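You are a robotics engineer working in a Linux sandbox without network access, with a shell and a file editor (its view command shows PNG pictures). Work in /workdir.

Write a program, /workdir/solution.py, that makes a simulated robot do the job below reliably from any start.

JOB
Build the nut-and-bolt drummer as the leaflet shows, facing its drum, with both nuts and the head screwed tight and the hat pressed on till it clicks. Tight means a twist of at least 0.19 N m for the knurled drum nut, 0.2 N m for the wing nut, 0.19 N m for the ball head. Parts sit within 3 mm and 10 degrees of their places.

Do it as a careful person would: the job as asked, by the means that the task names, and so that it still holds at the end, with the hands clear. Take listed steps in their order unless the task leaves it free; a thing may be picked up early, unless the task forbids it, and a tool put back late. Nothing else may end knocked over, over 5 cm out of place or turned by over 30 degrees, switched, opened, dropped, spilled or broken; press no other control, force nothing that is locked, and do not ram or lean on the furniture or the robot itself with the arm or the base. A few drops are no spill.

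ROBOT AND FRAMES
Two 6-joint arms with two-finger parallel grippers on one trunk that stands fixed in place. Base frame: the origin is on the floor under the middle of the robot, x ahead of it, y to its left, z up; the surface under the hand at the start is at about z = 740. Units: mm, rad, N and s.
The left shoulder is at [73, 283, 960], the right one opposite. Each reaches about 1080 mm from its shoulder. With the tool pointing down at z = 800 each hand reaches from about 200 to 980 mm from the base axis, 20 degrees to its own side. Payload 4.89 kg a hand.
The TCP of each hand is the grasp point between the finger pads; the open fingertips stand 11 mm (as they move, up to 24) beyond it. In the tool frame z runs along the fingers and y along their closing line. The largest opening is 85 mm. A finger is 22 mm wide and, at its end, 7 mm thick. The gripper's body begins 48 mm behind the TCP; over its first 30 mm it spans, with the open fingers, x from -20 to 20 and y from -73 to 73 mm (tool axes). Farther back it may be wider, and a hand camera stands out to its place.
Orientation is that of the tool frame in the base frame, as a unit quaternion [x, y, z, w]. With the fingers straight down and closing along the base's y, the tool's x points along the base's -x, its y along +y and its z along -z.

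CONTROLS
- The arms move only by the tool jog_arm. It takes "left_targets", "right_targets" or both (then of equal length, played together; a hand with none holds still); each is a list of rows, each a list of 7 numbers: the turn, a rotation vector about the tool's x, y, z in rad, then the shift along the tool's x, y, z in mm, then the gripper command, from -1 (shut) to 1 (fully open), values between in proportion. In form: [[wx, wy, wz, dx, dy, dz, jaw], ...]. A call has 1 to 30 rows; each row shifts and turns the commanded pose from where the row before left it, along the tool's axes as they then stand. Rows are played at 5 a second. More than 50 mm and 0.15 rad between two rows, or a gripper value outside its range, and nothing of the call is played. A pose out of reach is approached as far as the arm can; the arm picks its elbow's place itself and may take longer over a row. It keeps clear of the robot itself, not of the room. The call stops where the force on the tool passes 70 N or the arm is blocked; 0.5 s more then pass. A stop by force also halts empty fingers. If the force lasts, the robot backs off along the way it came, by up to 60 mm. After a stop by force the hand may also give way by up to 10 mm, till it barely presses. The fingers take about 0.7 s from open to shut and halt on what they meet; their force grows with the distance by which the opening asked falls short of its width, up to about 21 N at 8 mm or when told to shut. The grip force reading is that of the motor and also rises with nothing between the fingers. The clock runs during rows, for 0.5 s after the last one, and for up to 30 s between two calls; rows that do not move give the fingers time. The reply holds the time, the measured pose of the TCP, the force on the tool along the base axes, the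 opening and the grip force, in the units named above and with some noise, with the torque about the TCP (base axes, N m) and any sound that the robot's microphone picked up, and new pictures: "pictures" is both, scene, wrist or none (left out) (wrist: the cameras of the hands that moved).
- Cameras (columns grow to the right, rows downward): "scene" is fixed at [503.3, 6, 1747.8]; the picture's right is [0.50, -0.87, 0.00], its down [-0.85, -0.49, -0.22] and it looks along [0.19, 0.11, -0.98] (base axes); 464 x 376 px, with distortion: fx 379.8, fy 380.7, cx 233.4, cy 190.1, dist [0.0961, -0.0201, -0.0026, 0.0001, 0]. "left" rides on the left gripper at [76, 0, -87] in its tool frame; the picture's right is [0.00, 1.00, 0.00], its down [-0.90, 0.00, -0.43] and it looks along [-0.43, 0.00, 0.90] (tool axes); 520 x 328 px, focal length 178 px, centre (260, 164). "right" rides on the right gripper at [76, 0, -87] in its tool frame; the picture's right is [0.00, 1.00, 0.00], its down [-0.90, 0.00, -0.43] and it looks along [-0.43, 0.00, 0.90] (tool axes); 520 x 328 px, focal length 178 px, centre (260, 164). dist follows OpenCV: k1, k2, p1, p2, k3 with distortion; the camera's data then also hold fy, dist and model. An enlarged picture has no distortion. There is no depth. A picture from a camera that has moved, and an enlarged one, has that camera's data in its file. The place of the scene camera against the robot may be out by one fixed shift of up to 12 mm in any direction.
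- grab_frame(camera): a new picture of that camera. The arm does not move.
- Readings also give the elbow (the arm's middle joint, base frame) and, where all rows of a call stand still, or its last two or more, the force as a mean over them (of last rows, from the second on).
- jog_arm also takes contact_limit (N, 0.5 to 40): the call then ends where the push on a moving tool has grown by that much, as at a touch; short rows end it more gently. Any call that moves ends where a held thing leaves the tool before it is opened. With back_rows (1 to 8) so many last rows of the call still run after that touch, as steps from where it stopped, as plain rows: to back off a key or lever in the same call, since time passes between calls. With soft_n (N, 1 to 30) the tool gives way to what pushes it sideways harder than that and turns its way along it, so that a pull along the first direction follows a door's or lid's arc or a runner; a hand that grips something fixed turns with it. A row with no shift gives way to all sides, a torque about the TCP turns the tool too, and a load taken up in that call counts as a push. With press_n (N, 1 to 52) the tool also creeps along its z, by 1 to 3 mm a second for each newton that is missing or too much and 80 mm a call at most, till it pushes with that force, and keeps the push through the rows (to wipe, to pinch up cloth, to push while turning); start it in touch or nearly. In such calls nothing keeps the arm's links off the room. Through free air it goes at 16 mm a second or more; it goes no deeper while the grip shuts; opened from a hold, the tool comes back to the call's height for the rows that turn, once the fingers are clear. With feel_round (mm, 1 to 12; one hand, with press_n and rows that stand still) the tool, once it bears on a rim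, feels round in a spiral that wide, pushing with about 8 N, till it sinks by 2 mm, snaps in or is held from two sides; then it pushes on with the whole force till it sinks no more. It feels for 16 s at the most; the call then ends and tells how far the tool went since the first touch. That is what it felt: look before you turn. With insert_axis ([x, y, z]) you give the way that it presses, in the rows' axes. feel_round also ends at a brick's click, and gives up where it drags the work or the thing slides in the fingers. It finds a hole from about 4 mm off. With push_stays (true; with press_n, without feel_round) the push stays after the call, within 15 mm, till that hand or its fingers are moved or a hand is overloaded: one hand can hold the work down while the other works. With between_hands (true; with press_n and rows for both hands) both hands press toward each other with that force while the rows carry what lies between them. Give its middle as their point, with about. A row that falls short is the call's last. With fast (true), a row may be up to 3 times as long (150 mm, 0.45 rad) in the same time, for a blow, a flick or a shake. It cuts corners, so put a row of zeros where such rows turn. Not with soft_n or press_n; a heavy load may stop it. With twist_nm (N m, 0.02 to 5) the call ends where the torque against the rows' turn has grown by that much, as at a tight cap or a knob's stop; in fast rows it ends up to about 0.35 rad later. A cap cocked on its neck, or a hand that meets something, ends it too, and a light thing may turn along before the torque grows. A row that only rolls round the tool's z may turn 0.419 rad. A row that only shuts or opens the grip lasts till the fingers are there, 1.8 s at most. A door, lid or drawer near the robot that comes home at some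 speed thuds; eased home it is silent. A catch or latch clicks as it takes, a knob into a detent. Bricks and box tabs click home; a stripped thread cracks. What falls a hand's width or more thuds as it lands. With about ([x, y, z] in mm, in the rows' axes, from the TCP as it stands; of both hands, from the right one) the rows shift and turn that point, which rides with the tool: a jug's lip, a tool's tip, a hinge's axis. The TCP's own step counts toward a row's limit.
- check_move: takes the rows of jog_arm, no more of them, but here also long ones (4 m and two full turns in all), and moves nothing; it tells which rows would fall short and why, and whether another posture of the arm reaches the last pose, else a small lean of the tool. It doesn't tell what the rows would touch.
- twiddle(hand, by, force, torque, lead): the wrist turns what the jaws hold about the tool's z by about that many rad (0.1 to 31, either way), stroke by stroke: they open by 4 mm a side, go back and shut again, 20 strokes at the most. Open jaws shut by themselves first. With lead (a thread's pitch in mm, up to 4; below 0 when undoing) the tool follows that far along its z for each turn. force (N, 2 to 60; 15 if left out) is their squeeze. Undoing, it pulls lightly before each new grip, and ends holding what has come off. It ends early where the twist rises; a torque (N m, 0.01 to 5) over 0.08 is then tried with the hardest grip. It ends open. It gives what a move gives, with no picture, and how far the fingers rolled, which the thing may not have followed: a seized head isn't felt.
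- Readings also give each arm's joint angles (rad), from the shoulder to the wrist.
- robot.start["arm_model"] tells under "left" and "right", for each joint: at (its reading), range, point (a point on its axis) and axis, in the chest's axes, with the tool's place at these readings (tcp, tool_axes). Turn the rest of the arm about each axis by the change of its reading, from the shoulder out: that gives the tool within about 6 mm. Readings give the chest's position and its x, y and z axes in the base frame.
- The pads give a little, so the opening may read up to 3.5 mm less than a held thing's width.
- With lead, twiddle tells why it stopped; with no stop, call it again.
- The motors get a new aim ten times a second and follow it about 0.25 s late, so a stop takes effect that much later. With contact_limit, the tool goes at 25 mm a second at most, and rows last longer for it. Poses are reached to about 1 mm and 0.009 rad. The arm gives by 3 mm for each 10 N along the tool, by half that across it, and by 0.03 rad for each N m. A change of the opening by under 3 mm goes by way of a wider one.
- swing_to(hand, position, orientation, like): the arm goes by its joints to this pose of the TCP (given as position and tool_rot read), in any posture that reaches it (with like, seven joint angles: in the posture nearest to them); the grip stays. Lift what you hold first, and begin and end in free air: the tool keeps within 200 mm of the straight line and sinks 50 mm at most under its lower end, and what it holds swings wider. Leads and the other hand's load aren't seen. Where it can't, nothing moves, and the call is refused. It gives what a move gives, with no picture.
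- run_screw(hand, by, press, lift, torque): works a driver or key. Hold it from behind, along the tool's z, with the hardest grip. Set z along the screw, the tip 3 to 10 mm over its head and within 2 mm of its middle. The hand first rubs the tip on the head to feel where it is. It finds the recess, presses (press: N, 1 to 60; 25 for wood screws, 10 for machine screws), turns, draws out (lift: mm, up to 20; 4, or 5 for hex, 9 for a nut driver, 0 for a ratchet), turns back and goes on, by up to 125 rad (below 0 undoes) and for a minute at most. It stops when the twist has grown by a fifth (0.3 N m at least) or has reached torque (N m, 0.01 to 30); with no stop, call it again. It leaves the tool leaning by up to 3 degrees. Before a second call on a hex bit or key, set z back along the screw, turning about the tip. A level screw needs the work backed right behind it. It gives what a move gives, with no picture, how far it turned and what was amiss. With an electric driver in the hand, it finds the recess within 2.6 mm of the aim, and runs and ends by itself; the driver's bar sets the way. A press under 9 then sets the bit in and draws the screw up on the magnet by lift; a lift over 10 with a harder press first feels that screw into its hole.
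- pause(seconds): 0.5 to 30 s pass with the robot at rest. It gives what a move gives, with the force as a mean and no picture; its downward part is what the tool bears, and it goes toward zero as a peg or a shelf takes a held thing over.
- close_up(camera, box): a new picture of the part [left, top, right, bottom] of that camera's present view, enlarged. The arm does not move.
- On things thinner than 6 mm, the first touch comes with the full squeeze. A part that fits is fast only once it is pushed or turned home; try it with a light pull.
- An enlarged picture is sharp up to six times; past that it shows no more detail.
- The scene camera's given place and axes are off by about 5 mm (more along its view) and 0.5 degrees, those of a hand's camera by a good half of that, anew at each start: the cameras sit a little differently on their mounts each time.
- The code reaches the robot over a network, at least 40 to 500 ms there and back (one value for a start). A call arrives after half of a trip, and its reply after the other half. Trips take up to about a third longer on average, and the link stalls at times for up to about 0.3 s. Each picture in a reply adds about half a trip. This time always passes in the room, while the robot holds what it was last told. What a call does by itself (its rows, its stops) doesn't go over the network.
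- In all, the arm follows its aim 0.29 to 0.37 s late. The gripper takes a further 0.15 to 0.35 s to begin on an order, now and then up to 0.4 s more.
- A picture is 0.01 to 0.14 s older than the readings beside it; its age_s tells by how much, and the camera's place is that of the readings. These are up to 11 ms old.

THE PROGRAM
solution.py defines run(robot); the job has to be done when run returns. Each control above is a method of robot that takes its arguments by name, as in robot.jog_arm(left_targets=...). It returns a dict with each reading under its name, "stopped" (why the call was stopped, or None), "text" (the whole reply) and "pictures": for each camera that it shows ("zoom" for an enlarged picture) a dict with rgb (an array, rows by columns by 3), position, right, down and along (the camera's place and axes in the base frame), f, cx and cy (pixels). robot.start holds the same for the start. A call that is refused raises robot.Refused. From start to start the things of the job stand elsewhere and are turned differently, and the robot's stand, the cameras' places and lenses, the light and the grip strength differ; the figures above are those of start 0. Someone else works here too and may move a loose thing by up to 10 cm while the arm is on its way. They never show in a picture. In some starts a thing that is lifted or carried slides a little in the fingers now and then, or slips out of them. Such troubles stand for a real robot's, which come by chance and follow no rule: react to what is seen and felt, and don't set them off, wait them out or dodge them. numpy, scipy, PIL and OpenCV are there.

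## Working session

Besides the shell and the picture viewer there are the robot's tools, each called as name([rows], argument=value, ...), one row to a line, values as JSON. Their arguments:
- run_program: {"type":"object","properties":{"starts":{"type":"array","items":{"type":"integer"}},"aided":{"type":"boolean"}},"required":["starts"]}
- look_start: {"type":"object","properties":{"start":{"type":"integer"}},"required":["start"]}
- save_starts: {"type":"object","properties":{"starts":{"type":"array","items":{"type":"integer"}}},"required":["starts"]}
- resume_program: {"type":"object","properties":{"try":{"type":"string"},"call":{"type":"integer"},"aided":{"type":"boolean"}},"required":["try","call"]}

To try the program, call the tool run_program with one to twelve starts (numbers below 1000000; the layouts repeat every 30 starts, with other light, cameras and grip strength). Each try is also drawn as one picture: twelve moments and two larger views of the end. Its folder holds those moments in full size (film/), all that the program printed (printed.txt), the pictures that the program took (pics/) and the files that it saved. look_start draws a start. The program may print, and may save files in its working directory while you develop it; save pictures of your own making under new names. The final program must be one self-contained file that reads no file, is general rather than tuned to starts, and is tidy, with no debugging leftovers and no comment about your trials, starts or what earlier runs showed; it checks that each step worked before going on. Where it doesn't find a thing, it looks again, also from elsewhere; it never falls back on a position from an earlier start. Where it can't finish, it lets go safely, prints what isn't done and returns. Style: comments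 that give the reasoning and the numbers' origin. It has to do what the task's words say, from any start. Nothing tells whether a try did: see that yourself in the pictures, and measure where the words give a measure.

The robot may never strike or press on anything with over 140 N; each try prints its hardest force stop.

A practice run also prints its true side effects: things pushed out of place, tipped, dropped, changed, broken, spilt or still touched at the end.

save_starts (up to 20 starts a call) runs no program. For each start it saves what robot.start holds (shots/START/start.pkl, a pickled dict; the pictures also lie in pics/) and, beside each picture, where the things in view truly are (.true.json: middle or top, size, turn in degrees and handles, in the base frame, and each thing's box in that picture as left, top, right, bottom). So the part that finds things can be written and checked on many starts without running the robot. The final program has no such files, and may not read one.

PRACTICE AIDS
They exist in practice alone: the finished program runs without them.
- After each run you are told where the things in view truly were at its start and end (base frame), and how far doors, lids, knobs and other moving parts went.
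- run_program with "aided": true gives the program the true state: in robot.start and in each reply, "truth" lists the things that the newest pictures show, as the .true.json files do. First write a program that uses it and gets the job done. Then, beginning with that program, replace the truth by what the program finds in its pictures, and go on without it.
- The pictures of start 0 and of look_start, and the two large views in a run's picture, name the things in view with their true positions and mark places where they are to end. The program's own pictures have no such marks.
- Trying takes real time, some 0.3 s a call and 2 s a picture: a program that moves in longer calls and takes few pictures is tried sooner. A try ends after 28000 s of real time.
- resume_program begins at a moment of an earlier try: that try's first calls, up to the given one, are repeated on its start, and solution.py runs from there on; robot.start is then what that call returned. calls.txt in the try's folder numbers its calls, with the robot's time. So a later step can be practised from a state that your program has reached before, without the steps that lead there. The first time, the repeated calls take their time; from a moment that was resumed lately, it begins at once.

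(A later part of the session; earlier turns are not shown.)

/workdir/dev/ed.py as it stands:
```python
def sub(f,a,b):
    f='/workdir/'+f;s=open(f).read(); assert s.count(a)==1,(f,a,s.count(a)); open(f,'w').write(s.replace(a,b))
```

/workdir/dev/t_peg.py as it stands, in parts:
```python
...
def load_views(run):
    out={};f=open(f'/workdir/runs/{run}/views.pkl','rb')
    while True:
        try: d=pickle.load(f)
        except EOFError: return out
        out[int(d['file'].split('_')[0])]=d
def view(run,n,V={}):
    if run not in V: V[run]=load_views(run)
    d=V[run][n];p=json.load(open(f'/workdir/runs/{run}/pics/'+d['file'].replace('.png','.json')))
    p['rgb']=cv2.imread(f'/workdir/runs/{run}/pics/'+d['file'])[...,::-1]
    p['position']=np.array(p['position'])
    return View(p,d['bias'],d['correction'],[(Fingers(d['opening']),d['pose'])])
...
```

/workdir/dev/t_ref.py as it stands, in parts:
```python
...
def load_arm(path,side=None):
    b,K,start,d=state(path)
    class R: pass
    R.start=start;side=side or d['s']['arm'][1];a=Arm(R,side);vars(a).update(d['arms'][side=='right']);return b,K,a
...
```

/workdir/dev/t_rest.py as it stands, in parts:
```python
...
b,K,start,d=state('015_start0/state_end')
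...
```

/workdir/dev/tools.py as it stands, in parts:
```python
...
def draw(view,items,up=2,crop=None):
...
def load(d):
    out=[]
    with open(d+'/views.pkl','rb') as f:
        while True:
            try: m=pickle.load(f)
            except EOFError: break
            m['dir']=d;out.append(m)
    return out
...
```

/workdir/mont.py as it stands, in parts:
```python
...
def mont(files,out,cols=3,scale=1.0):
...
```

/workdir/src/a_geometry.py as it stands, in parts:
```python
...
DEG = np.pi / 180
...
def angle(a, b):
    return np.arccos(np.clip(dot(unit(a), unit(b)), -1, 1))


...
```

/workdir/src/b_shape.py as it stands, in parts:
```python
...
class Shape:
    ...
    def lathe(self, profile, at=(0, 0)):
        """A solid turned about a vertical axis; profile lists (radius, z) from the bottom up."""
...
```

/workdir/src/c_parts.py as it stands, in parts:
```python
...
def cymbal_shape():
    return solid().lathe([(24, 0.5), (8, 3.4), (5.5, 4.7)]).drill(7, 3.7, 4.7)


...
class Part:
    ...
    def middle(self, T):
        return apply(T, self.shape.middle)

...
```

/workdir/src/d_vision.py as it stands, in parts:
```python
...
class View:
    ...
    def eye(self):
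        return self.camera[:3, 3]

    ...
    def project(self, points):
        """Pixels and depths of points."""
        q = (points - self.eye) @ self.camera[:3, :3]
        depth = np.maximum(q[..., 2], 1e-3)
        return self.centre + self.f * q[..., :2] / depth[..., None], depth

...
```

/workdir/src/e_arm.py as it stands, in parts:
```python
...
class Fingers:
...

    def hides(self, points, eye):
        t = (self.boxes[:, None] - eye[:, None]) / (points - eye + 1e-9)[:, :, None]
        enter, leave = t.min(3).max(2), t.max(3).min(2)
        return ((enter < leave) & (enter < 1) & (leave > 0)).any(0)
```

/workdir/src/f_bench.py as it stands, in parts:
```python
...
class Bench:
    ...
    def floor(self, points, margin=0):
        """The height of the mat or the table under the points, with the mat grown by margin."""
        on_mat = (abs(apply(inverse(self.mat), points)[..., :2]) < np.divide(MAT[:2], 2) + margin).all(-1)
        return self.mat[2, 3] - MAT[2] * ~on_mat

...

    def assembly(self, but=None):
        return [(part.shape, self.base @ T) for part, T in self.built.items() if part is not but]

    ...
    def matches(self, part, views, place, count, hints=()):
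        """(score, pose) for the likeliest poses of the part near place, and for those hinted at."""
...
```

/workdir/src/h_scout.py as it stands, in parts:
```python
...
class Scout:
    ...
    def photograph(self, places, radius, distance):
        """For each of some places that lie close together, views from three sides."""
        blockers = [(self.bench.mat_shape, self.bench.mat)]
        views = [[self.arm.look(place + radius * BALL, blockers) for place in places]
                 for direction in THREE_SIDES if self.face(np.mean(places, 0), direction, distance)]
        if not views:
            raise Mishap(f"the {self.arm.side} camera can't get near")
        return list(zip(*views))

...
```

```bash
cd /workdir && cat src/i_handle.py src/j_build.py
```

```text
# ----------------------------------------------------------------------------
# Taking a part to its post.
# ----------------------------------------------------------------------------

TOUCH = 4.0         # N that count as a touch: well over the force noise of 0.6 N
PUSH = 10.0         # N: twice the drag of a part along its post, and half what moves it in the fingers
GIVE = 0.3          # mm by which the arm gives for each newton along the tool
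PITCH = 1.0         # mm a turn: the posts are M6
ROLL = 2.8          # rad that the wrist rolls either way from the middle of its range of 3.05
SNUG = 0.11         # N m at which a nut no longer runs freely: four times the torque noise


class Handling:
    """One go at a part: it is picked up, and put on its post or set down to be taken anew."""

    def __init__(self, scout, part, plan):
        self.scout, self.arm, self.bench = scout, scout.arm, scout.bench
        self.part, self.plan = part, plan
        self.lying = self.bench.loose[part]
        self.hold = plan.hold
        goal = inverse(self.bench.base) @ plan.goal
        self.yaw, self.end = np.arctan2(goal[1, 0], goal[0, 0]), goal[2, 3] - part.seat

    @property
    def held(self):
        """The pose of the part in the hand."""
        return self.arm.pose @ inverse(self.hold)

    @property
    def offset(self):
        """Where the part in the hand is, from its seat."""
        return apply(inverse(self.bench.base @ seat_pose(self.part)), self.held[:3, 3])

    def at(self, height):
        """The tool's pose that has the part on its post, so high over its seat."""
        return self.bench.base @ seat_pose(self.part, self.yaw) @ shift(height * Z) @ self.hold

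    def perform(self):
        try:
            self.pick()
            if self.plan.final:
                self.mount()
            else:
                self.set_down(self.plan.goal)
        finally:
            self.let_go()

    def check_grip(self):
        # The pads give, so that the opening reads up to 3.5 mm less than the width.
        if not -4.5 < self.arm.opening - self.plan.width < 3:
            raise Mishap(f"the fingers are {self.arm.opening:.0f} mm apart, not {self.plan.width:.0f}")

    def pick(self):
        arm, part, T = self.arm, self.part, self.lying
        self.bench.tried.append((T @ self.hold, self.plan.width))
        arm.travel(T @ self.hold @ shift(-BACK_OFF * Z), self.bench.relief(), self.plan.opening)
        # Someone may have moved it while the hand was on its way.
        views = self.scout.look_at(part, T)
        seen = fit(part.shape, T, views, prior=(T, stiffness(1 * DEG, 0.4)))
        log('last look', views[0].file, round(support(part.shape, seen, views), 2), part.middle(seen) - part.middle(T)) #DEV
        if support(part.shape, seen, views) < FAINT:
            raise Mishap("it no longer lies where it was measured")
        grasp = shift(part.middle(seen) - part.middle(T)) @ T @ self.hold
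        above = shift(SCRAPE * self.plan.scrapes * Z) @ grasp
        if arm.go(above, 4, contact_limit=TOUCH) and apply(inverse(above), arm.pose[:3, 3])[2] < -2.5:
            raise Mishap("the fingers met something on their way in")
        if self.plan.scrapes:
            arm.go(shift(-2.5 * Z) @ grasp, 0.6, contact_limit=TOUCH)
        arm.grip(max(0, self.plan.width - 10))      # 8 mm short gives the full force
        # The pads centre the part between them; the other ways it stays where it lay.
        self.hold = self.hold @ shift(apply(inverse(grasp), arm.pose[:3, 3]) * (1, 0, 1))
        # If it has turned between them, the hold may still do to take it to a roomier spot.
        turned = not self.plan.final and arm.opening < self.plan.width - 4
        if turned:
            arm.grip(0)
            self.plan.width = max(arm.opening, 8)
        self.check_grip()
        if arm.go(shift(20 * Z) @ arm.commanded, 5, rest=0, contact_limit=PUSH):
            self.check_grip()
            arm.go(above, 4, contact_limit=PUSH)
            raise Mishap("it is caught on something")
        self.check_grip()
        arm.load = apply(inverse(self.hold), part.cloud)
        del self.bench.loose[part]
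        if turned:
            raise Mishap("it has turned in the fingers")

    def see_held(self):
        """Measure how the part sits in the fingers, where it may slide and swivel between the pads."""
        self.check_grip()
        shape, T = self.part.shape, self.held
        views = self.scout.look_at(self.part, T)
        axes = np.kron(np.eye(2), self.arm.pose[:3, :3])
        prior = (T, axes @ stiffness(np.array([0.3, 1.5, 1]) * DEG, np.array([1, 0.3, 0.5])) @ axes.T)
        starts = T, shake(shape, T, views, 3), shake(shape, shake(shape, T, views, 8), views, 2)
        options = [fit(shape, start, views, prior=prior) for start in starts]
        # The farther a pose is from the last one, the more clearly it has to match better.
        scores = [support(shape, option, views) - 0.03 * k for k, option in enumerate(options)]
        seen = options[np.argmax(scores)]
        log('held', views[0].file, np.round(scores, 2), 'tool shift', (self.part.middle(seen) - self.part.middle(T)) @ self.arm.pose[:3, :3], 'turn', rotvec_of(seen @ inverse(T)) @ self.arm.pose[:3, :3] / DEG) #DEV
        show(views[0], [(shape, seen)]) #DEV
        if max(scores) < FAINT:
            raise Mishap("it has shifted too far in the fingers")
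        self.hold = inverse(seen) @ self.arm.pose
        self.arm.load = apply(inverse(self.hold), self.part.cloud)

    def hover(self, height, tries=0):
        """Line the bore up with the post; after two tries, the aim goes round it in a spiral."""
        self.see_held()
        self.scout.track_base(self.scout.look_at_base(self.part, self.held))
        wanted = shift(0.35 * np.sqrt(max(0, tries - 1)) * heading(2.4 * tries)) @ self.at(height)
        self.arm.go(wanted, 3, rest=1, contact_limit=PUSH)
        self.arm.centre(wanted, apply(inverse(self.hold), self.part.mouth * Z), 0.3)
        log('hover', tries, self.offset, rotvec_of(inverse(self.bench.base @ seat_pose(self.part, self.yaw)) @ self.held) / DEG) #DEV

    def lower(self, height, step, force):
        """Go straight down or up to this height over the seat, unless it takes more than the force."""
        return self.arm.go(shift((height - self.offset[2]) * Z) @ self.arm.commanded, step, rest=1, contact_limit=force)

    def mount(self):
        arm, part, relief = self.arm, self.part, self.bench.relief()
        if part.twist:      # wind the wrist back as far as still leaves the camera on the open side
            self.yaw += arm.roll(self.at(0)) + 1.2
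        arm.travel(self.at(part.reach + 14), relief)
        self.see_held()
        while not arm.fits(self.at(self.end + 1), relief, (self.plan.width, self.plan.opening), roomy=False):
            self.end += 1
            if self.end > part.reach - 4:
                raise Mishap("as it now sits in the fingers, they are in the way")
        arm.go(self.at(part.reach + 3), 4, rest=1, contact_limit=TOUCH)
        if part.twist or part.snaps:
            for tries in range(5):
                self.hover(part.reach + 2, tries)
                if self.catch_thread() if part.twist else self.press():
                    return
                self.lower(part.reach + 3, 3, PUSH)
            raise Mishap("it doesn't catch on its post")
        for gate in (part.reach, SHOULDER - part.seat)[:1 + (part.post == FIGURE)]:
            self.pass_gate(gate)
        # Stopped short, it is on its post all the same, and is pushed home afterwards.
        for _ in range(3):
            if not arm.go(self.at(self.end), 3.5, rest=1, contact_limit=1.8 * PUSH):
                break
            log('slide stopped', self.offset, arm.force) #DEV
            self.hover(self.offset[2] + 1.5)
        log('slid to', self.offset, self.end, arm.force) #DEV

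    def pass_gate(self, gate):
        """Get the bore over the post's tip or its square shoulder, which it meets at this height.

        The play is only 0.4 mm a side there, so it may take some light pecks.
        """
        for tries in range(14):
            self.hover(gate + 2, tries)
            self.lower(max(self.end, gate - 5), 1.5, PUSH)
            log('peck', round(gate, 1), self.offset, self.arm.force) #DEV
            if self.offset[2] < gate - 2.5:
                self.see_held()     # it may only have swivelled in the fingers
                if self.offset[2] < gate - 2.5:
                    return
            self.lower(gate + 2, 3, PUSH)
        self.lower(self.part.reach + 3, 3, PUSH)
        raise Mishap("it won't go down its post")

    def catch_thread(self):
        """Set the part on its thread, give it the first turn and try it with a light pull."""
        arm = self.arm
        arm.play([], 5)     # still rows give the force as a mean
        weight = arm.force[2]
        self.lower(self.part.reach - 5, 1, TOUCH)
        rest, stroke = self.offset[2], ROLL - arm.roll(arm.pose)
        axis, start = self.held[:3, 3], arm.commanded
        helix = [shift(-Z * a * PITCH / (2 * np.pi)) @ turn_about(axis, -Z * a) @ start
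                 for a in np.linspace(0, stroke, int(stroke / 0.13) + 2)]
        crossed = arm.play(helix, 4, twist_nm=1.5 * SNUG)
        log('first turn', round(rest, 1), crossed, self.offset, arm.force); tru(self.scout, self.part.name) #DEV
        self.check_grip()
        if not crossed:
            low = arm.commanded
            arm.go(shift(1.8 * Z) @ low, 0.9, rest=4)
            pull = weight - arm.force[2]
            log('pull', pull, self.offset, arm.force); tru(self.scout, self.part.name, 'base') #DEV
            arm.go(low, 0.9, rest=0)
            if pull > 2:    # half of what begins to tip the base
                return True
        done = np.argmin([np.linalg.norm(rotvec_of(T @ inverse(arm.pose))) for T in helix])
        arm.play(helix[done::-1])
        return False

    def press(self):
        """Push the part onto its peg, ever harder, till it is heard to click."""
        for force in (15, 25, 38):
            self.lower(-1 - GIVE * force, 1, force)
            log('press', force, self.offset, self.arm.force, self.arm.heard) #DEV
            if "snap" in self.arm.heard or "click" in self.arm.heard:
                return True
            self.see_held()
            if self.offset[2] > self.part.reach - 1.5:      # it bears on the peg's rim
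                break
        return False

    def set_down(self, goal):
        arm = self.arm
        arm.travel(shift(20 * Z) @ goal @ self.hold, self.bench.relief())
        with suppress(Mishap):      # however it sits in the fingers, it has to be put down
            self.see_held()
        arm.go(shift(8 * Z) @ goal @ self.hold, 4, rest=0, contact_limit=TOUCH) \
            or arm.go(shift(-6 * Z) @ goal @ self.hold, 1.5, contact_limit=TOUCH)
        log('set down', (self.held - goal)[:3, 3], arm.force) #DEV
        self.bench.loose[self.part], arm.load = self.held, None

    def let_go(self):
        """Empty the hand without dropping the part, and note where the part should be."""
        arm, bench, part = self.arm, self.bench, self.part
        if arm.load is not None:
            in_hand = arm.opening > arm.aim + 3
            over_post = np.hypot(*self.offset[:2]) < 5
            if over_post and (self.offset[2] < part.reach or not in_hand):
                T = inverse(bench.base) @ self.held
                bench.built[part] = seat_pose(part, np.arctan2(T[1, 0], T[0, 0])) \
                    @ shift(Z * min(self.offset[2], part.reach) * bool(part.twist))
            elif in_hand:
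                relief = bench.relief()
                goal = spot_for(arm, relief, free_spots(bench, relief, part, self.lying), part, self.lying[2, :3],
                                self.plan.hold, (self.plan.width, self.plan.opening))
                self.set_down(self.lying if goal is None else goal)
        if arm.aim != OPEN:
            arm.grip(self.plan.opening)
            arm.load = None
            arm.go(arm.commanded @ shift(-BACK_OFF * Z), 8, rest=0)


# ----------------------------------------------------------------------------
# The job, step by step.
# ----------------------------------------------------------------------------

ATTEMPTS = 12       # goes at one part, those that only turn it over included
SEATED = 1.6        # mm over its seat: half the job's 3 mm, and three times the error of the measurement


class Builder(Scout):

    def __init__(self, robot):
        super().__init__(robot)
        self.to_do = list(self.parts)

    def build(self):
        self.get_bearings()
        self.survey()
        while self.to_do:
            save(self, str(12 - len(self.to_do))); TAG[0] = self.to_do[0].name #DEV
            self.install(self.to_do[0])
            print(f"{self.to_do.pop(0).name}: in place")

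    def install(self, part):
        for attempt in range(ATTEMPTS):
            try:
                if part not in self.bench.built:
                    Handling(self, part, self.prepare(part, change_hands=attempt % 4 == 3)).perform()
                if part in self.bench.built:
                    return self.finish(part)
            except Mishap as mishap:
                print(f"{part.name}: {mishap}; looking again")
                log('MISHAP', part.name, mishap) #DEV
        raise Trouble(f"the {part.name} could not be put in place")

    def prepare(self, part, change_hands):
        """Find the part, bring the handier arm to it and plan the grasp."""
        bench, near = self.bench, self.arm.pose[:3, 3]
        for search, lean in enumerate((Z, Z, heading(230 * DEG, 22 * DEG), heading(130 * DEG, 22 * DEG), None)):
            if part in bench.loose:
                near = part.middle(bench.loose[part])
                plans = [(plan.cost + (-1 if change_hands else 0.5) * (arm is not self.arm), arm.side, arm)
                         for arm in self.arms if (plan := plan_grasp(arm, bench, part))]
                if self.inspect(part, min(plans)[2] if plans else None):
                    break
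            if lean is None:
                raise Trouble(f"the {part.name} is nowhere to be seen")
            if search == 2:     # it may have been taken for another part
                bench.loose.clear()
            self.survey(None if search else near, lean)
        plan = plan_grasp(self.arm, bench, part)
        if plan is None:
            raise Mishap(f"the {self.arm.side} hand can't get hold of it")
        log('plan', self.arm.side, round(plan.cost, 2), plan.width, plan.opening, 'final', plan.final, 'lean', angle((bench.loose[part] @ plan.hold)[:3, 2], -Z) // DEG, angle((plan.goal @ plan.hold)[:3, 2], -Z) // DEG, 'tip', apply(plan.hold, Z * fingertip(plan.width)), 'goal', plan.goal[:3, 3]) #DEV
        return plan

    def finish(self, part):
        """Bring a part that is on its post home, and see that it sits right."""
        bench, height = self.bench, self.find_on_post(part)
        if part.twist:
            self.screw(part)
            if self.find_on_post(part) > 3:
                raise Trouble(f"the {part.name} has seized short of its seat")
            return
        for force in (PUSH, 2 * PUSH):
            if height > SEATED and not part.snaps:
                height = min(self.push_home(part, force), self.find_on_post(part))
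        T = bench.built[part]
        askew = max(angle(T[:3, 2], Z), angle(T[:3, 0], X) * (len(part.yaws) == 1))
        if height > 2.5 or askew > 9 * DEG:
            bench.loose[part] = bench.base @ bench.built.pop(part)
            raise Mishap(f"it sits {height:.1f} mm high and {askew / DEG:.0f} degrees askew")

    def push_home(self, part, force):
        """Press a part that hangs on its post down, with a fingertip on either side of the post.

        Returns the height over its seat at which the fingers felt it.
        """
        arm, bench = self.arm, self.bench
        opening = 13 if part.post == FIGURE else 10
        top = part.cloud[np.hypot(*part.cloud[:, :2].T) < opening / 2 + 7, 2].max()
        tips = shift(Z * (top + fingertip(opening))) @ DOWN
        clear = shift(Z * (bench.built[part][2, 3] - part.seat + 5))
        relief = bench.relief()
        for T in sorted((bench.base @ seat_pose(part, k * np.pi / 2) @ tips for k in range(4)), key=awkwardness):
            if arm.fits(clear @ T, relief, (opening,)):
                arm.travel(shift(Z * (part.reach + part.mouth + 12)) @ T, relief, opening)
                touched = arm.go(clear @ T, 5, rest=0, contact_limit=PUSH) \
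                    or arm.go(shift(-(2 + GIVE * force) * Z) @ T, 1.5, contact_limit=force)
                log('pushed', (arm.pose - T)[:3, 3], arm.force) #DEV
                return (arm.pose - T)[2, 3] if touched else np.inf
        return np.inf

    def screw(self, part):
        """Run the part down its thread in strokes of the wrist, and tighten it."""
        arm, bench = self.arm, self.bench
        frame, width, length, *_ = part.pinches[0]
        # The fingertips reach 8 mm past the line of touch, but stay 2.5 mm over the part's underside.
        hold = frame @ shift(Z * (max(2.5 - frame[2, 3], -length / 2 - 8) + fingertip(width))) @ DOWN
        clear = 2 * np.hypot(*part.cloud[:, :2].T).max() + 8
        seen = bench.built[part]
        height, yaw = seen[2, 3] - part.seat, np.arctan2(seen[1, 0], seen[0, 0])
        home = (bench.base @ seat_pose(part))[:3, 3]
        snug, proofs, extra = False, 0, 0.1     # the extra twist covers the noise of its reading
        for stroke in range(30):    # 7 turns of thread, half a turn a stroke at the least, and as many to spare
            nut = bench.base @ bench.built[part]
            # The wing nut can only be taken between its wings, so every half turn.
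            back = (arm.roll(bench.base @ seat_pose(part, yaw) @ hold) + ROLL) % (2 * np.pi)
            hold = hold @ turn(-Z * (back // np.pi * np.pi if part.fold else back))
            grasp = seat_pose(part, yaw) @ shift(Z * max(0, height)) @ hold
            if stroke:
                arm.spin(arm.roll(bench.base @ grasp) - arm.roll(arm.commanded), 0.41)
            else:
                arm.travel(shift(BACK_OFF * Z) @ bench.base @ grasp, bench.relief(), clear)
            self.track_base(self.look_at_base(part, nut))
            # Each grip draws the loose base along a little; aiming toward where it stood keeps it there.
            astray = (bench.base @ seat_pose(part))[:3, 3] - home
            if arm.go(shift(-astray.clip(-0.6, 0.6)) @ bench.base @ grasp, 4, rest=0, contact_limit=PUSH):
                raise Mishap("the fingers met something on their way in")
            start = arm.roll(arm.pose)
            near = height * 2 * np.pi / PITCH < ROLL - start + 6    # this stroke ends within a turn of the seat
            arm.grip(0 if snug or near else width - 5)
            if not -4.5 < arm.opening - width < 4:
                arm.grip(clear)
                raise Mishap("the fingers don't find it on its post")
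            # The stop comes 0.3 s late, so the strokes get slower toward the seat.
            if snug:
                stopped = arm.spin(1.2, 0.04, rest=0, twist_nm=part.twist + extra)
            else:
                stopped = arm.spin(ROLL - start, 0.13 if near else 0.41, rest=0, twist_nm=SNUG)
            turned = arm.roll(arm.pose) - start
            height, yaw = height - turned * PITCH / (2 * np.pi), yaw - turned
            bench.built[part] = seat_pose(part, yaw) @ shift(Z * max(0, height))
            log('stroke', round(turned, 2), round(height, 2), bool(stopped), arm.torque, astray[:2]) #DEV
            arm.grip(clear)
            proofs += bool(snug and stopped)
            if proofs == 2:     # a second, fresh grip has met the full twist as well
                return
            if snug and not stopped and height < 1:     # a weak grip slips from 0.26 N m on
                extra = max(0.03, extra - 0.02)
            snug = bool(stopped) or height < -1.2
        raise Trouble(f"the {part.name} doesn't get tight")


def run(robot):
    builder = Builder(robot)
    try:
        builder.build()
        print("The drummer is built.")
    except (Trouble, robot.Refused) as trouble:
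        print(f"Stopped: {trouble}. Not done: {', '.join(part.name for part in builder.to_do)}.")
    try:
        builder.park()
    except (Trouble, robot.Refused) as trouble:
        print(f"The hand could not be taken away: {trouble}.")
```

```bash
cd /workdir && cat dev/rec.py dev/x2.py dev/x3.py dev/t_ref.py dev/ed.py lg.sh cl.sh; ls dev runs
```

```text
# ---- dev recorder ----
import os, pickle, time, traceback
cv2.setNumThreads(1)
_LOG=open('log.txt','w'); _T0=time.time()
np.set_printoptions(precision=2,suppress=True,linewidth=200)
def log(*a): print('%5.0f'%(time.time()-_T0),*a,file=_LOG,flush=True)
TAG=['']
_look=Arm.look
def _rec(self,points=None,blockers=()):
    v=_look(self,points,blockers)
    f=sorted((x for x in os.listdir('pics') if x.endswith('.png')),key=lambda x:int(x.split('_')[0]))[-1]
    v.file=f
    with open('views.pkl','ab') as o: pickle.dump(dict(file=f,tag=TAG[0],side=self.side,pose=self.pose,opening=self.opening,correction=self.correction,bias=self.bias),o)
    return v
Arm.look=_rec
class Spy:
    def __init__(s,robot): s._r=robot;s.start=robot.start;s.Refused=robot.Refused;s.n=0
    def __getattr__(s,name):
        f=getattr(s._r,name)
        def call(**k):
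            s.n+=1;r=f(**k)
            if name in('close_up','grab_frame'): return r
            side=k.get('hand') or ('left' if 'left_targets' in k else 'right')
            o={a:b for a,b in k.items() if 'targets' not in a and a!='hand'}
            extra=r['text'].split('chest axes')[-1].split('\n',1)[1:] if 'chest axes' in r['text'] else [r['text']]
            g=lambda x:r.get(side+'_'+x)
            with open('calls.log','a') as F: print(s.n,'t',r.get('time'),name,side[0],len(k.get(side+'_targets',[])),o or '','p',g('position'),'o',g('opening'),g('finger_force'),'F',g('wrist_force'),'M',g('wrist_torque'),'q',g('joint angles'),' '.join(extra).replace('\n',' | '),file=F)
            with open('rows.pkl','ab') as F: pickle.dump((s.n,side,k,g('position'),g('tool_rot'),r['stopped'],' '.join(extra)),F)
            return r
        return call
os.makedirs('fits',exist_ok=True)
def show(view,items):
    im=cv2.resize(view.rgb.astype(np.uint8),None,fx=2,fy=2,interpolation=cv2.INTER_CUBIC)
    for shape,T in items:
        for p in (view.outline(shape,T)[1]+.5)*2: cv2.circle(im,(int(p[0]),int(p[1])),1,(255,0,255),-1)
    cv2.imwrite('fits/'+view.file.split('_')[0]+'.jpg',im[...,::-1])
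class _P(pickle.Pickler):
    def persistent_id(s,o):
        if isinstance(o,Spy): return ('robot',)
        if isinstance(o,Part): return ('part',o.name)
        if isinstance(o,Arm): return ('arm',o.side)
        if isinstance(o,Plan): return ('plan',vars(o))
def save(s,name,**extra):
    r=s.arm.robot
    with open('state_%s.pkl'%name,'wb') as f:
        pickle.dump({k:v for k,v in s.start0.items()},f)
        _P(f).dump(dict(s={k:v for k,v in vars(s).items() if k not in('bench','start0')},b={k:v for k,v in vars(s.bench).items() if 'shape' not in k},arms=[{k:v for k,v in vars(a).items() if k!='kinematics'} for a in s.arms],extra=extra,n=r.n))
    log('SAVED',name,r.n)
def fresh(robot):
    s=Builder(Spy(robot));s.start0=dict(robot.start);return s
def restore(robot,path):
    r=Spy(robot);f=open('/workdir/runs/'+path+'.pkl','rb');r.start=pickle.load(f);s=Builder(r);s.start0=r.start
    class U(pickle.Unpickler):
        def persistent_load(u,i): return r if i[0]=='robot' else Plan(**i[1]) if i[0]=='plan' else next(p for p in s.parts if p.name==i[1]) if i[0]=='part' else s.arms[i[1]=='right']
    d=U(f).load();vars(s).update(d['s']);vars(s.bench).update(d['b']);r.n=d['n']
    for a,v in zip(s.arms,d['arms']):
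        vars(a).update(v)
        if a.side+'_position' in robot.start: a.read(robot.start)
        if 'commanded' not in v: a.commanded=a.pose
    return s,d['extra']
def tru(s,*names):
    r=s.arm.robot.grab_frame(camera=s.arm.side)
    for t in r.get('truth') or []:
        if any(n in t['name'] for n in names): log('   TRUTH',{k:v for k,v in t.items() if k not in('box','size','boxes')})
def run(robot):
    s=fresh(robot)
    try: s.build();print('BUILT');log('BUILT')
    except Exception: log(traceback.format_exc());print('FAILED')
    save(s,'end');s.park()
def run(robot):
    s,_=restore(robot,'017_start0/state_5');p=s.parts[5];s.bench.tried=[]
    for k in range(6):
        try:
            pl=s.prepare(p)
            if pl.final: break
            Handling(s,p,pl).perform()
        except Mishap as m: log('MISHAP',m)
        tru(s,'wing')
    save(s,'end')
from t_peg import *
np.set_printoptions(precision=3,suppress=True,linewidth=200)
def load_arm(path,side=None):
    b,K,start,d=state(path)
    class R: pass
    R.start=start;side=side or d['s']['arm'][1];a=Arm(R,side);vars(a).update(d['arms'][side=='right']);return b,K,a
if __name__=='__main__':
    b,K,a=load_arm('017_start11/state_end')
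    p=K[10];rel=b.relief();T=a.viewpoint(p.middle(b.base@b.built[p]),LOW_SIDES[0],200,rel)
    rise,rest=a.route(T,rel,OPEN);print(np.array(a.rows(rise)));print(a.commanded,a.pose,np.linalg.det(a.commanded))
    b,K,a=load_arm('017_start2/state_3')
    p=K[3];rel=b.relief();a.pose=a.commanded=a.viewpoint(p.middle(b.loose[p]),THREE_SIDES[2],210,rel);a.opening=85
    pl=plan_grasp(a,b,p);T=b.loose[p]@pl.hold@shift(-BACK_OFF*Z);print(a.pose,T)
    for z in range(0,100,10):
        s=a.kinematics.solve(shift(z*Z)@T);print(z,s and s[0],a.fits(shift(z*Z)@T,rel,(22,),8,None,False))
def sub(f,a,b):
    f='/workdir/'+f;s=open(f).read(); assert s.count(a)==1,(f,a,s.count(a)); open(f,'w').write(s.replace(a,b))
#!/bin/bash
# lg.sh rundir [grep -v pattern]
grep -v -E "named|places${2:+|$2}" /workdir/runs/$1/log.txt | sed "s/'//g; s/name: //; s/TRUTH//; s/_zoom.png//; s/np.float64//g; s/\.0\b//g; s/  */ /g; s/stopped in row.*measured one/STOP/; s/centre: //; s/foot_top_z: //" | cut -c1-${W:-200}
#!/bin/bash
# cl.sh rundir from to
awk -v a=$2 -v b=$3 '$1>=a&&$1<=b' /workdir/runs/$1/calls.log | sed "s/ q \[.*, \([-0-9.]*\)\] / q6 \1 /; s/jog_arm //; s/'//g; s/,//g; s/stopped in row \([0-9]*\) ([a-z ]*): the force on the tool changed by as much as was asked; the commanded pose now lies on the rows line as far along as the tool got/TOUCH\1/; s/stopped in row \([0-9]*\) ([a-z ]*): the torque grew by the amount asked; the commanded pose is now the measured one/TWIST\1/; s/contact_limit/cl/" | cut -c1-${W:-260}
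dev:
cams.pkl
cams7.pkl
collect.py
ed.py
id0.pkl
id1.pkl
lib0.py
m2.py
m3.py
m_base.py
m_cal.py
m_parts.py
poses.pkl
rec.py
sites.py
t.py
t_false.py
t_false2.py
t_id.py
t_id2.py
t_l0.py
t_l1.py
t_peg.py
t_plan.py
t_ref.py
t_rest.py
t_search.py
t_w.py
tools.py
truth.py
v1.py
x1.py
x2.py
x3.py
x4.py

runs:
002_start0
003_start0
005_start1
005_start17
006_start1
006_start17
007_start11
007_start19
007_start5
007_start6
008_start0
008_start1
009_start1
009_start7
010_start1
011_start1
012_start7
013_start7
014_start1
014_start10
014_start12
014_start7
015_start0
015_start12
015_start5
015_start6
016_start6
017_start0
017_start11
017_start17
017_start2
017_start6
017_start9
018_start0
019_start0
020_start12
020_start14
020_start19
020_start3
020_start4
020_start8
```

```bash
cd /workdir && grep -i -m3 "mean" runs/020_start3/calls.log | cut -c1-600; python3 - <<'E'
import pickle
s=pickle.load(open('shots/0/start.pkl','rb')); print(list(s.keys()))
E
head -c 1500 runs/020_start3/calls.txt; ls runs/020_start3; cat dev/t_peg.py; cat dev/t_l1.py dev/t_rest.py
```

```text
['stopped', 'text', 'time', 'left_position', 'left_tool_rot', 'left_wrist_force', 'left_wrist_torque', 'left_opening', 'left_finger_force', 'left_joint angles', 'left_elbow', 'right_position', 'right_tool_rot', 'right_wrist_force', 'right_wrist_torque', 'right_opening', 'right_finger_force', 'right_joint angles', 'right_elbow', 'chest position', 'chest axes', 'pictures', 'arm_model']
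1 2.4 s jog_arm
2 4.7 s jog_arm
3 4.9 s grab_frame
4 7.0 s jog_arm
5 7.2 s close_up
6 13.0 s jog_arm
7 13.2 s close_up
8 18.0 s jog_arm
9 18.2 s close_up
10 18.5 s close_up
11 18.9 s close_up
12 22.9 s jog_arm
13 23.1 s close_up
14 23.5 s close_up
15 23.8 s close_up
16 26.8 s jog_arm
17 27.1 s close_up
18 27.4 s close_up
19 27.7 s close_up
20 30.4 s jog_arm
21 30.6 s close_up
22 30.9 s close_up
23 31.2 s close_up
24 33.7 s jog_arm
25 33.9 s close_up
26 34.3 s close_up
27 34.6 s close_up
28 37.7 s jog_arm
29 37.9 s close_up
30 38.2 s close_up
31 38.5 s close_up
32 42.6 s jog_arm
33 42.8 s close_up
34 43.1 s close_up
35 43.5 s close_up
36 47.5 s jog_arm
37 48.8 s close_up
38 50.8 s jog_arm
39 51.0 s close_up
40 56.2 s jog_arm
41 56.5 s close_up
42 59.0 s jog_arm
43 59.2 s close_up
44 61.8 s jog_arm
45 63.2 s jog_arm
46 63.4 s close_up
47 66.0 s jog_arm
48 66.2 s close_up
49 68.5 s jog_arm
50 68.7 s close_up
51 71.3 s jog_arm
52 71.5 s close_up
53 74.3 s jog_arm
54 74.5 s close_up
55 79.0 s jog_arm
56 80.5 s jog_arm
57 83.8 s jog_arm
58 84.0 s close_up
59 84.3 s close_up
60 84.7 s close_up
61 88.7 s jog_arm
62 88.9 s close_up
63 89.2 s close_up
64 89.5 s close_up
65 92.6 s jog_arm
66 92.8 s close_up
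67 93.2 s close_up
68 93.5 s close_up
69 96.2 s jog_arm
70 96.4 s close_up
71 96.7 s close_up
72 97.1 s close_up
73 99.7 s jog_arm
74 100.0 s close_up
75 100.3 s close_up
76 100.6 s close_up
77 103.7 s jog_arm
78 103.9 s close_up
79 104.2 s close_up
80 104.6 s close_up
81 108.6 s jogcalls.log
calls.txt
film
film.png
fits
log.txt
pics
printed.txt
rows.pkl
solution.py
state_0.pkl
state_1.pkl
state_2.pkl
state_end.pkl
views.pkl
from tools import *
def load_views(run):
    out={};f=open(f'/workdir/runs/{run}/views.pkl','rb')
    while True:
        try: d=pickle.load(f)
        except EOFError: return out
        out[int(d['file'].split('_')[0])]=d
def view(run,n,V={}):
    if run not in V: V[run]=load_views(run)
    d=V[run][n];p=json.load(open(f'/workdir/runs/{run}/pics/'+d['file'].replace('.png','.json')))
    p['rgb']=cv2.imread(f'/workdir/runs/{run}/pics/'+d['file'])[...,::-1]
    p['position']=np.array(p['position'])
    return View(p,d['bias'],d['correction'],[(Fingers(d['opening']),d['pose'])])
def state(path):
    f=open('/workdir/runs/'+path+'.pkl','rb');start=pickle.load(f);K=kit()
    class U(pickle.Unpickler):
        def persistent_load(u,i): return next(p for p in K if p.name==i[1]) if i[0]=='part' else i
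    d=U(f).load();b=Bench();vars(b).update(d['b']);return b,K,start,d
if __name__=='__main__':
    b,K,_,_=state('014_start10/state_10')
    s=Shape(1,.5).lathe([(3,0),(3,12)],(10,-150))
    mont([draw(view('014_start10',n),[(s,b.mat)]) for n in (746,748)],'/tmp/m.png',2,.6)
from t_ref import *
import resource
b,K,a=load_arm('017_start0/state_5');p=K[5]
T=pose(np.array([[0,0,1],[.961,-.276,0],[.276,.961,0]]),(760,-100,757.5))
b2,K2,_=load_arm('018_start0/state_end')
for L in [b.loose[p],b2.loose[K2[5]]]+[turn_about(T[:3,3],Z*yaw*DEG)@T for yaw in (0,93,185,277)]:
    b.loose[p]=L;t=time.time();n=len(makeshift_pinches(p,L))
    pl=plan_grasp(a,b,p)
    print(n,round(time.time()-t,1),pl and (round(pl.cost,1),round(pl.width,1),round(pl.opening,1),bool(pl.scrapes),'lean',angle((L@pl.hold)[:3,2],-Z)//DEG,angle((pl.goal@pl.hold)[:3,2],-Z)//DEG,'up',pl.goal[2,:3],'tip',apply(pl.hold,Z*fingertip(pl.width)),pl.hold[:3,1]))
print(resource.getrusage(0).ru_maxrss/1e3)
from t_peg import *
b,K,start,d=state('015_start0/state_end')
class R: pass
R.start=start;arm=Arm(R,'left')
U=np.vstack([Z,-Z,sphere_points(20000)]);tree=KDTree(U);near=tree.query(U,40)[1]
def rests(p):
    h=np.concatenate([((p.shape.centroid-p.shape.corners)@u.T).max(0) for u in np.array_split(U,20)]);r=near[np.arange(len(U)),h[near].argmin(1)]
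    for _ in range(8): r=r[r]
    return r
def put(p,T,xy):
    c=apply(T,p.shape.corners);T=shift([*(xy-p.middle(T)[:2]),0])@T
    return p.righted(shift(Z*(b.floor(p.middle(T))-c[:,2].min()))@T)
rng=np.random.default_rng(int(sys.argv[1]));b.built={}
for p in K:
    r=rests(p);tl=np.arccos(abs(U[r,2]) if p.reversible else U[r,2])/DEG;bins=np.round(tl/12)
    for bn in np.unique(bins):
        m=bins==bn
        if m.mean()<.015 or (bn==0 and 'skin' not in p.name and p.name!='cymbal') or (sys.argv[2:] and not any(x in p.name for x in sys.argv[2:])): continue
        T=put(p,turn(Z*rng.uniform(0,6.3))@turn(swing(U[rng.choice(r[m])],Z)),np.array([[560,200],[790,270]][rng.integers(2)]));o='%-10s %2.0f%%'%(p.name[:10],m.mean()*100)
        for k in range(5):
            b.loose={p:T};t=time.time();pl=plan_grasp(arm,b,p);o+=' | %3.0f:'%(angle(T[:3,2],Z)/DEG)+('%.0fs'%(time.time()-t) if time.time()-t>3 else '')
            if pl is None: o+=' NONE';break
            o+=' c%.1f w%.0f%s l%.0f/%.0f'%(pl.cost,pl.width,'S'*int(pl.scrapes),angle((T@pl.hold)[:3,2],-Z)/DEG,angle((pl.goal@pl.hold)[:3,2],-Z)/DEG)
            if pl.final: break
            o+=' >%.0f'%(angle(pl.goal[:3,2],Z)/DEG)
            up=U[r[tree.query(pl.goal[2,:3])[1]]];T=put(p,turn(swing(pl.goal[:3,:3]@up,Z))@pl.goal,p.middle(pl.goal)[:2])
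        else: o+=' LOOP'
        print(o,flush=True)
    b.built[p]=seat_pose(p)
```

```bash
cd /workdir && ./lg.sh 020_start8 "hover|base|held" | tail -60
```

```text
 1550 plan right 7.27 48 58 final False lean 45 55 tip [-6.25 -6.25 0.85] goal [ 662.31 -151.33 774.25]
 1555 last look 695 0.78 [-0.08 0.13 -0.25]
 1576 set down [ 0.33 -0.48 0.55] [0. 0.2 0.4]
 1592 inspect cymbal 0.37 [ 681.77 -162.13 755.74] [ 21.57 -11.22 -19.25] 161
 1593 plan right 7.14 48 58 final False lean 40 40 tip [ 2.8 4.85 -3.2 ] goal [ 661.99 -189.04 774.26]
 1599 last look 714 0.28 [-0.05 0.29 0.03]
 1617 set down [ 0.06 0.39 -0.28] [ 0.3 -0.8 0.3]
 1631 inspect cymbal 0.19 [ 641.45 -205.5 764.54] [-18.49 -15.47 -10.16] 17
 1692 inspect cymbal 0.72 [ 641.64 -207.27 753.92] [-0.22 0.27 -0.37] 179
 1692 plan right 11.54 48 53 final False lean 44 55 tip [ 0. 6.36 -1.62] goal [657.74 117.99 773.97]
 1697 last look 771 0.86 [ 0.13 -0.17 0.32]
 1724 set down [0.96 0.79 0.96] [0.8 0.1 1.1]
 1742 inspect cymbal 0.5 [646.55 103.43 754.74] [-14.12 -16.93 -20.84] 4
 1742 plan left 6.03 48 53 final True lean 4 0 tip [ 0. 0. -1.] goal [688.74 -77.23 826.4 ]
 1746 last look 794 0.69 [-0.7 -0.02 -0.17]
 1757 MISHAP cymbal the fingers are 40 mm apart, not 48
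 1770 inspect cymbal 0.84 [645.99 104.53 753.57] [-0.56 1.11 -1.17] 0
 1770 plan left 6.05 48 53 final True lean 0 0 tip [ 0. 0. -1.] goal [688.74 -77.23 826.4 ]
 1776 last look 810 0.84 [-0.15 0.07 0.04]
 1794 MISHAP cymbal the fingers are 37 mm apart, not 48
 1810 inspect cymbal 0.81 [644.45 106.99 753.5 ] [-1.54 2.46 -0.07] 0
 1811 plan left 6.04 48 53 final True lean 0 0 tip [ 0. 0. -1.] goal [688.74 -77.23 826.4 ]
 1819 last look 829 0.82 [-0.14 0. 0.13]
 1839 MISHAP cymbal the fingers are 39 mm apart, not 48
 1856 inspect cymbal 0.69 [643.4 103.85 753.7 ] [-1.05 -3.15 0.2 ] 0
 1856 plan left 6.11 48 53 final True lean 0 0 tip [ 0. 0. -1.] goal [688.74 -77.23 826.4 ]
 1864 last look 845 0.84 [-0.09 0.09 0.08]
 1881 MISHAP cymbal the fingers are 39 mm apart, not 48
 1901 inspect cymbal 0.87 [644.24 103.3 754.34] [ 0.84 -0.55 0.63] 0
 1901 plan right 6.09 48 53 final True lean 0 0 tip [ 0. 0. -1.] goal [688.74 -77.23 826.4 ]
 1908 last look 862 0.83 [-0.1 0.13 -0. ]
 1924 MISHAP cymbal the fingers are 39 mm apart, not 48
 1941 inspect cymbal 0.82 [644.86 103.48 754.1 ] [ 0.61 0.18 -0.23] 0
 1941 plan right 6.73 48 53 final True lean 0 0 tip [ 0. 0. -1.] goal [688.74 -77.23 826.4 ]
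 1949 last look 878 0.82 [-0.13 -0. 0.16]
 1968 MISHAP cymbal the fingers are 39 mm apart, not 48
 1983 inspect cymbal 0.81 [644.35 103.48 754.23] [-0.51 0. 0.12] 0
 1983 plan right 6.73 48 53 final True lean 0 0 tip [ 0. 0. -1.] goal [688.74 -77.23 826.4 ]
 1992 last look 894 0.82 [0.02 0.16 0.15]
 2009 MISHAP cymbal the fingers are 39 mm apart, not 48
 2027 inspect cymbal 0.84 [644.48 103.48 754.36] [ 0.13 -0.01 0.13] 0
 2027 plan right 6.82 48 53 final True lean 0 0 tip [ 0. 0. -1.] goal [688.74 -77.23 826.4 ]
 2034 last look 910 0.84 [0.02 0.04 0.09]
 2050 MISHAP cymbal the fingers are 39 mm apart, not 48
 2073 inspect cymbal 0.74 [644.48 103.89 753.49] [ 0. 0.41 -0.87] 0
 2073 plan left 6.96 48 53 final True lean 0 0 tip [ 1.55 -5.8 -1. ] goal [688.74 -77.23 826.4 ]
 2079 last look 927 0.82 [0.14 0.24 0.08]
 2098 MISHAP cymbal the fingers are 38 mm apart, not 48
 2098 Traceback (most recent call last):
 File "solution.py", line 2259, in run
 try: s.build();print(BUILT);log(BUILT)
 ~~~~~~~^^
 File "solution.py", line 2057, in build
 self.install(self.to_do[0])
 ~~~~~~~~~~~~^^^^^^^^^^^^^^^
 File "solution.py", line 2070, in install
 raise Trouble(f"the {part.name} could not be put in place")
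<run_path>.Trouble: the cymbal could not be put in place

 2098 SAVED end 870
```

```bash
cd /workdir && cp -r src bak/src020 && cat dev/tools.py | head -40 && python3 - <<'E'
import sys; sys.path.insert(0,'dev')
from ed import sub
sub('src/f_bench.py','''    def assembly(self''','''    def hides(self, points, eye):
        """Whether the mat stands between the eye and points that lie low beside it."""
        top = self.mat[2, 3]
        hits = eye + (points - eye) * (top - eye[2]) / (points - eye)[:, 2:]
        return (np.maximum(points[:, 2], self.floor(points)) < top) & (self.floor(hits) == top)

    def assembly(self''')
sub('src/h_scout.py','blockers = [(self.bench.mat_shape, self.bench.mat)]','blockers = [(self.bench, np.eye(4))]')
E
cat > dev/t_cym.py <<'E'
from t_ref import *
import glob
for run in ['017_start0','017_start2','017_start6','017_start9','017_start11','017_start17','020_start4','020_start8','020_start12','020_start14','020_start19']:
    try: b,K,a=load_arm(run+'/state_4')
    except FileNotFoundError: continue
    p=K[4];V=load_views(run);ns=[n for n,d in V.items() if d['tag']=='cymbal']
    last=b.loose.get(p)
    if last is None: print(run,'not loose');continue
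    vs=[v for v in (view(run,n) for n in ns[:30]) if np.linalg.norm(v.project(p.middle(last)[None])[0]-v.size/2)<80 and abs(np.linalg.norm(v.eye-p.middle(last))-210)<10][:3]
    for v in vs: v.blockers.append((b,np.eye(4)))
    m=b.matches(p,vs,p.middle(last),8,[last])
    print(run,len(vs),' '.join('%.2f/%d/%.1f'%(s,angle(T[:3,2],Z)/DEG,T[2,3]-b.mat[2,3]) for s,T in m),flush=True)
E
cd dev && time python3 t_cym.py
```

```text
import os;os.environ["OPENBLAS_NUM_THREADS"]="1"
import sys,glob,pickle,json,time
sys.path.insert(0,'/workdir');sys.path.insert(0,'/workdir/dev')
from mont import mont
from truth import truth,matc
for _f in sorted(glob.glob('/workdir/src/*.py')): exec(compile(open(_f).read(),_f,'exec'))
np.set_printoptions(precision=2,suppress=True,linewidth=170)
def draw(view,items,up=2,crop=None):
    im=cv2.resize(view.rgb.astype(np.uint8),None,fx=up,fy=up,interpolation=cv2.INTER_CUBIC)
    allp=[]
    for shape,T in items:
        px=view.outline(shape,T)[1];allp.append(px)
        for p in (px+.5)*up: 
            cv2.circle(im,(int(p[0]),int(p[1])),1,(255,0,255),-1)
    if crop:
        allp=np.vstack(allp)
        c=(allp.min(0)+allp.max(0))/2*up if len(allp) else view.size/2*up
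        im=cv2.getRectSubPix(im,(crop,crop),(float(int(c[0]))+.5,float(int(c[1]))+.5))
    return im
def vec6(x): return shift(x[3:])@turn(np.array(x[:3])*.01)
def bundle(make,par,obs,poses,cams=None,reaches=(3,2,2,1,1,.7,.7,.5),fixed=(),verbose=True,pw=.05):
    """obs: (view, pose key, cam key or None). par dict. poses dict key->T, cams dict key->T (optimised)."""
    cams=cams or {}
    names=[k for k in par if k not in fixed]
    for reach in reaches:
        shape=make(**par); pert=[]
        for k in names:
            for e in (1e-3,-1e-3):
                s=make(**{**par,k:par[k]+e})
                if len(s.creases)==len(shape.creases) and len(s.rings)==len(shape.rings): break
            pert.append((s,e))
        pk=[k for k in poses if k not in fixed];ck=list(cams);n=len(names)+6*len(pk)+6*len(ck)
        A=np.eye(n)*pw;b=np.zeros(n);ss=[0,0]
        for v,p,c in obs:
            if c is not None: v.camera=v.given@cams[c]
            T=poses[p];eye=apply(inverse(T),v.eye)
            rows=shape.all_edges(eye);P=apply(T,rows[:,:3]);ok=~shape.hides(rows[:,:3],eye)&v.shows(P)
            if ok.sum()<3: continue
            P=P[ok];px,nr,sc,seen=v.trace(P,rows[ok,3:6]@T[:3,:3].T,rows[ok,6])
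            r=max(reach,2.5*sc.mean())
017_start0 3 0.72/0/12.8 0.70/179/13.8 0.72/0/12.8 0.72/0/12.8 0.70/179/13.8 0.72/0/12.8 0.69/179/13.8 0.72/0/12.8 0.68/179/13.8
017_start2 3 0.67/0/12.6 0.64/179/13.6 0.68/0/12.6 0.64/179/13.6 0.67/0/12.6 0.64/179/13.6 0.64/179/13.6 0.64/179/13.6 0.67/0/12.6
017_start6 3 0.71/0/12.7 0.67/179/13.7 0.71/0/12.7 0.68/179/13.7 0.71/0/12.7 0.71/0/12.7 0.67/179/13.7 0.70/0/12.8 0.67/179/13.7
017_start9 3 0.77/0/12.4 0.77/0/12.4 0.74/179/13.4 0.75/179/13.4 0.74/179/13.4 0.77/0/12.4 0.77/0/12.4 0.75/179/13.4 0.77/0/12.4
017_start11 3 0.64/0/12.3 0.61/179/13.3 0.64/0/12.3 0.61/179/13.3 0.64/0/12.3 0.61/179/13.3 0.32/8/9.3 0.63/0/12.3 0.64/0/12.3
017_start17 3 0.74/179/13.3 0.73/179/13.3 0.75/0/12.3 0.74/179/13.3 0.75/0/12.3 0.73/179/13.3 0.75/0/12.3 0.73/179/13.3 0.75/0/12.3
020_start4 3 0.70/179/13.4 0.70/179/13.4 0.73/0/12.4 0.70/179/13.4 0.70/179/13.4 0.70/179/13.4 0.73/0/12.4 0.73/0/12.4 0.73/0/12.4
020_start8 3 0.81/179/14.2 0.81/179/14.2 0.84/0/13.2 0.81/179/14.2 0.81/179/14.2 0.84/0/13.2 0.81/179/14.2 0.81/179/14.2 0.84/0/13.2
020_start12 3 0.67/179/13.4 0.67/179/13.4 0.70/0/12.4 0.67/0/12.2 0.67/179/13.4 0.70/0/12.4 0.67/179/13.4 0.67/179/13.4 0.70/0/12.4
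020_start14 3 0.74/179/12.5 0.74/179/12.5 0.77/0/11.5 0.74/179/12.5 0.78/0/11.5 0.74/179/12.5 0.74/179/12.5 0.78/0/11.5 0.78/0/11.5
020_start19 3 0.74/179/13.6 0.74/179/13.6 0.75/0/12.6 0.73/179/13.6 0.75/0/12.6 0.74/179/13.6 0.75/0/12.6 0.74/179/13.6 0.56/177/13.4
real	0m6.833s
user	0m5.818s
sys	0m0.194s
```

```bash
cd /workdir && python3 - <<'E'
import sys; sys.path.insert(0,'dev')
from ed import sub
sub('src/c_parts.py','lathe([(24, 0.5), (8, 3.4), (5.5, 4.7)])','lathe([(5.5, 3.7), (8, 2.4), (14, 0.5), (24, 0.5), (8, 3.4), (5.5, 4.7)])')
E
cd dev && python3 t_cym.py && cat > /tmp/a.py <<'E'
import sys; sys.path.insert(0,'/workdir/dev')
from t_ref import *
run='020_start8';b,K,a=load_arm(run+'/state_4');p=K[4];V=load_views(run)
print([n for n,d in V.items() if d['tag']=='cymbal'])
ims=[]
ns=sorted(V)
for last,c in ((695,None),(714,[681.77,-162.13,755.74]),(771,[641.64,-207.27,753.92]),(810,[645.99,104.53,753.57])):
    i=ns.index(last);vs=[view(run,n) for n in ns[i-3:i]]
    c=p.middle(b.loose[p]) if c is None else np.array(c)
    m=b.matches(p,vs,c,8)
    print(last,' '.join('%.2f/%d/%.1f'%(s,angle(T[:3,2],Z)/DEG,T[2,3]-b.mat[2,3]) for s,T in m),flush=True)
    ims+=[draw(v,[],crop=560) for v in vs]
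mont(ims,'/tmp/m.png',6,.5)
E
python3 /tmp/a.py
```

```text
017_start0 3 0.72/0/12.8 0.72/0/12.8 0.64/179/13.8 0.64/179/13.8 0.72/0/12.8 0.72/0/12.8 0.72/0/12.8 0.72/0/12.8 0.71/0/12.8
017_start2 3 0.67/0/12.6 0.67/0/12.6 0.60/179/13.6 0.60/179/13.6 0.67/0/12.6 0.60/179/13.6 0.67/0/12.6 0.67/0/12.6 0.60/179/13.6
017_start6 3 0.70/0/12.7 0.70/0/12.8 0.63/179/13.7 0.63/179/13.7 0.70/0/12.7 0.70/0/12.7 0.63/179/13.7 0.70/0/12.7 0.70/0/12.8
017_start9 3 0.77/0/12.5 0.77/0/12.5 0.69/179/13.4 0.77/0/12.5 0.70/179/13.4 0.76/0/12.5 0.77/0/12.5 0.69/179/13.5 0.69/179/13.4
017_start11 3 0.64/0/12.4 0.64/0/12.4 0.57/179/13.3 0.58/179/13.3 0.64/0/12.3 0.64/0/12.3 0.57/179/13.3 0.63/0/12.3 0.57/179/13.3
017_start17 3 0.68/179/13.3 0.74/0/12.3 0.68/179/13.3 0.68/179/13.3 0.75/0/12.3 0.74/0/12.3 0.68/179/13.3 0.75/0/12.3 0.17/26/2.5
020_start4 3 0.65/179/13.4 0.73/0/12.4 0.65/179/13.4 0.65/179/13.4 0.65/179/13.4 0.72/0/12.4 0.73/0/12.4 0.65/179/13.4 0.71/0/12.3
020_start8 3 0.75/179/14.2 0.84/0/13.2 0.75/179/14.2 0.75/179/14.2 0.83/0/13.2 0.83/0/13.2 0.72/179/14.1 0.83/0/13.2 0.75/179/14.2
020_start12 3 0.62/179/13.4 0.70/0/12.4 0.63/179/13.4 0.70/0/12.4 0.69/0/12.4 0.63/179/13.4 0.70/0/12.4 0.62/179/13.4 0.63/179/13.4
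020_start14 3 0.69/179/12.5 0.77/0/11.5 0.69/179/12.5 0.77/0/11.5 0.69/179/12.5 0.77/0/11.5 0.77/0/11.5 0.68/179/12.5 0.69/179/12.5
020_start19 3 0.69/179/13.6 0.74/0/12.6 0.69/179/13.6 0.69/179/13.6 0.74/0/12.6 0.74/0/12.6 0.69/179/13.6 0.69/179/13.6 0.74/0/12.6
[687, 689, 692, 695, 700, 707, 709, 711, 714, 719, 728, 730, 732, 734, 736, 738, 740, 742, 743, 745, 746, 748, 749, 751, 753, 755, 758, 760, 762, 764, 766, 768, 771, 777, 786, 789, 791, 794, 803, 805, 807, 810, 820, 823, 825, 829, 838, 840, 842, 845, 854, 857, 859, 862, 871, 873, 875, 878, 886, 888, 890, 894, 903, 905, 907, 910, 920, 922, 924, 927]
695 0.84/0/13.2 0.75/179/14.2 0.75/179/14.2 0.83/0/13.2 0.83/0/13.2 0.72/179/14.1 0.83/0/13.2 0.75/179/14.2Traceback (most recent call last):
  File "/tmp/a.py", line 12, in <module>
    ims+=[draw(v,[],crop=560) for v in vs]
          ~~~~^^^^^^^^^^^^^^^
  File "/workdir/dev/tools.py", line 16, in draw
    allp=np.vstack(allp)
    return _nx.concatenate(arrs, 0, dtype=dtype, casting=casting)
           ~~~~~~~~~~~~~~~^^^^^^^^^^^^^^^^^^^^^^^^^^^^^^^^^^^^^^^
ValueError: need at least one array to concatenate
```

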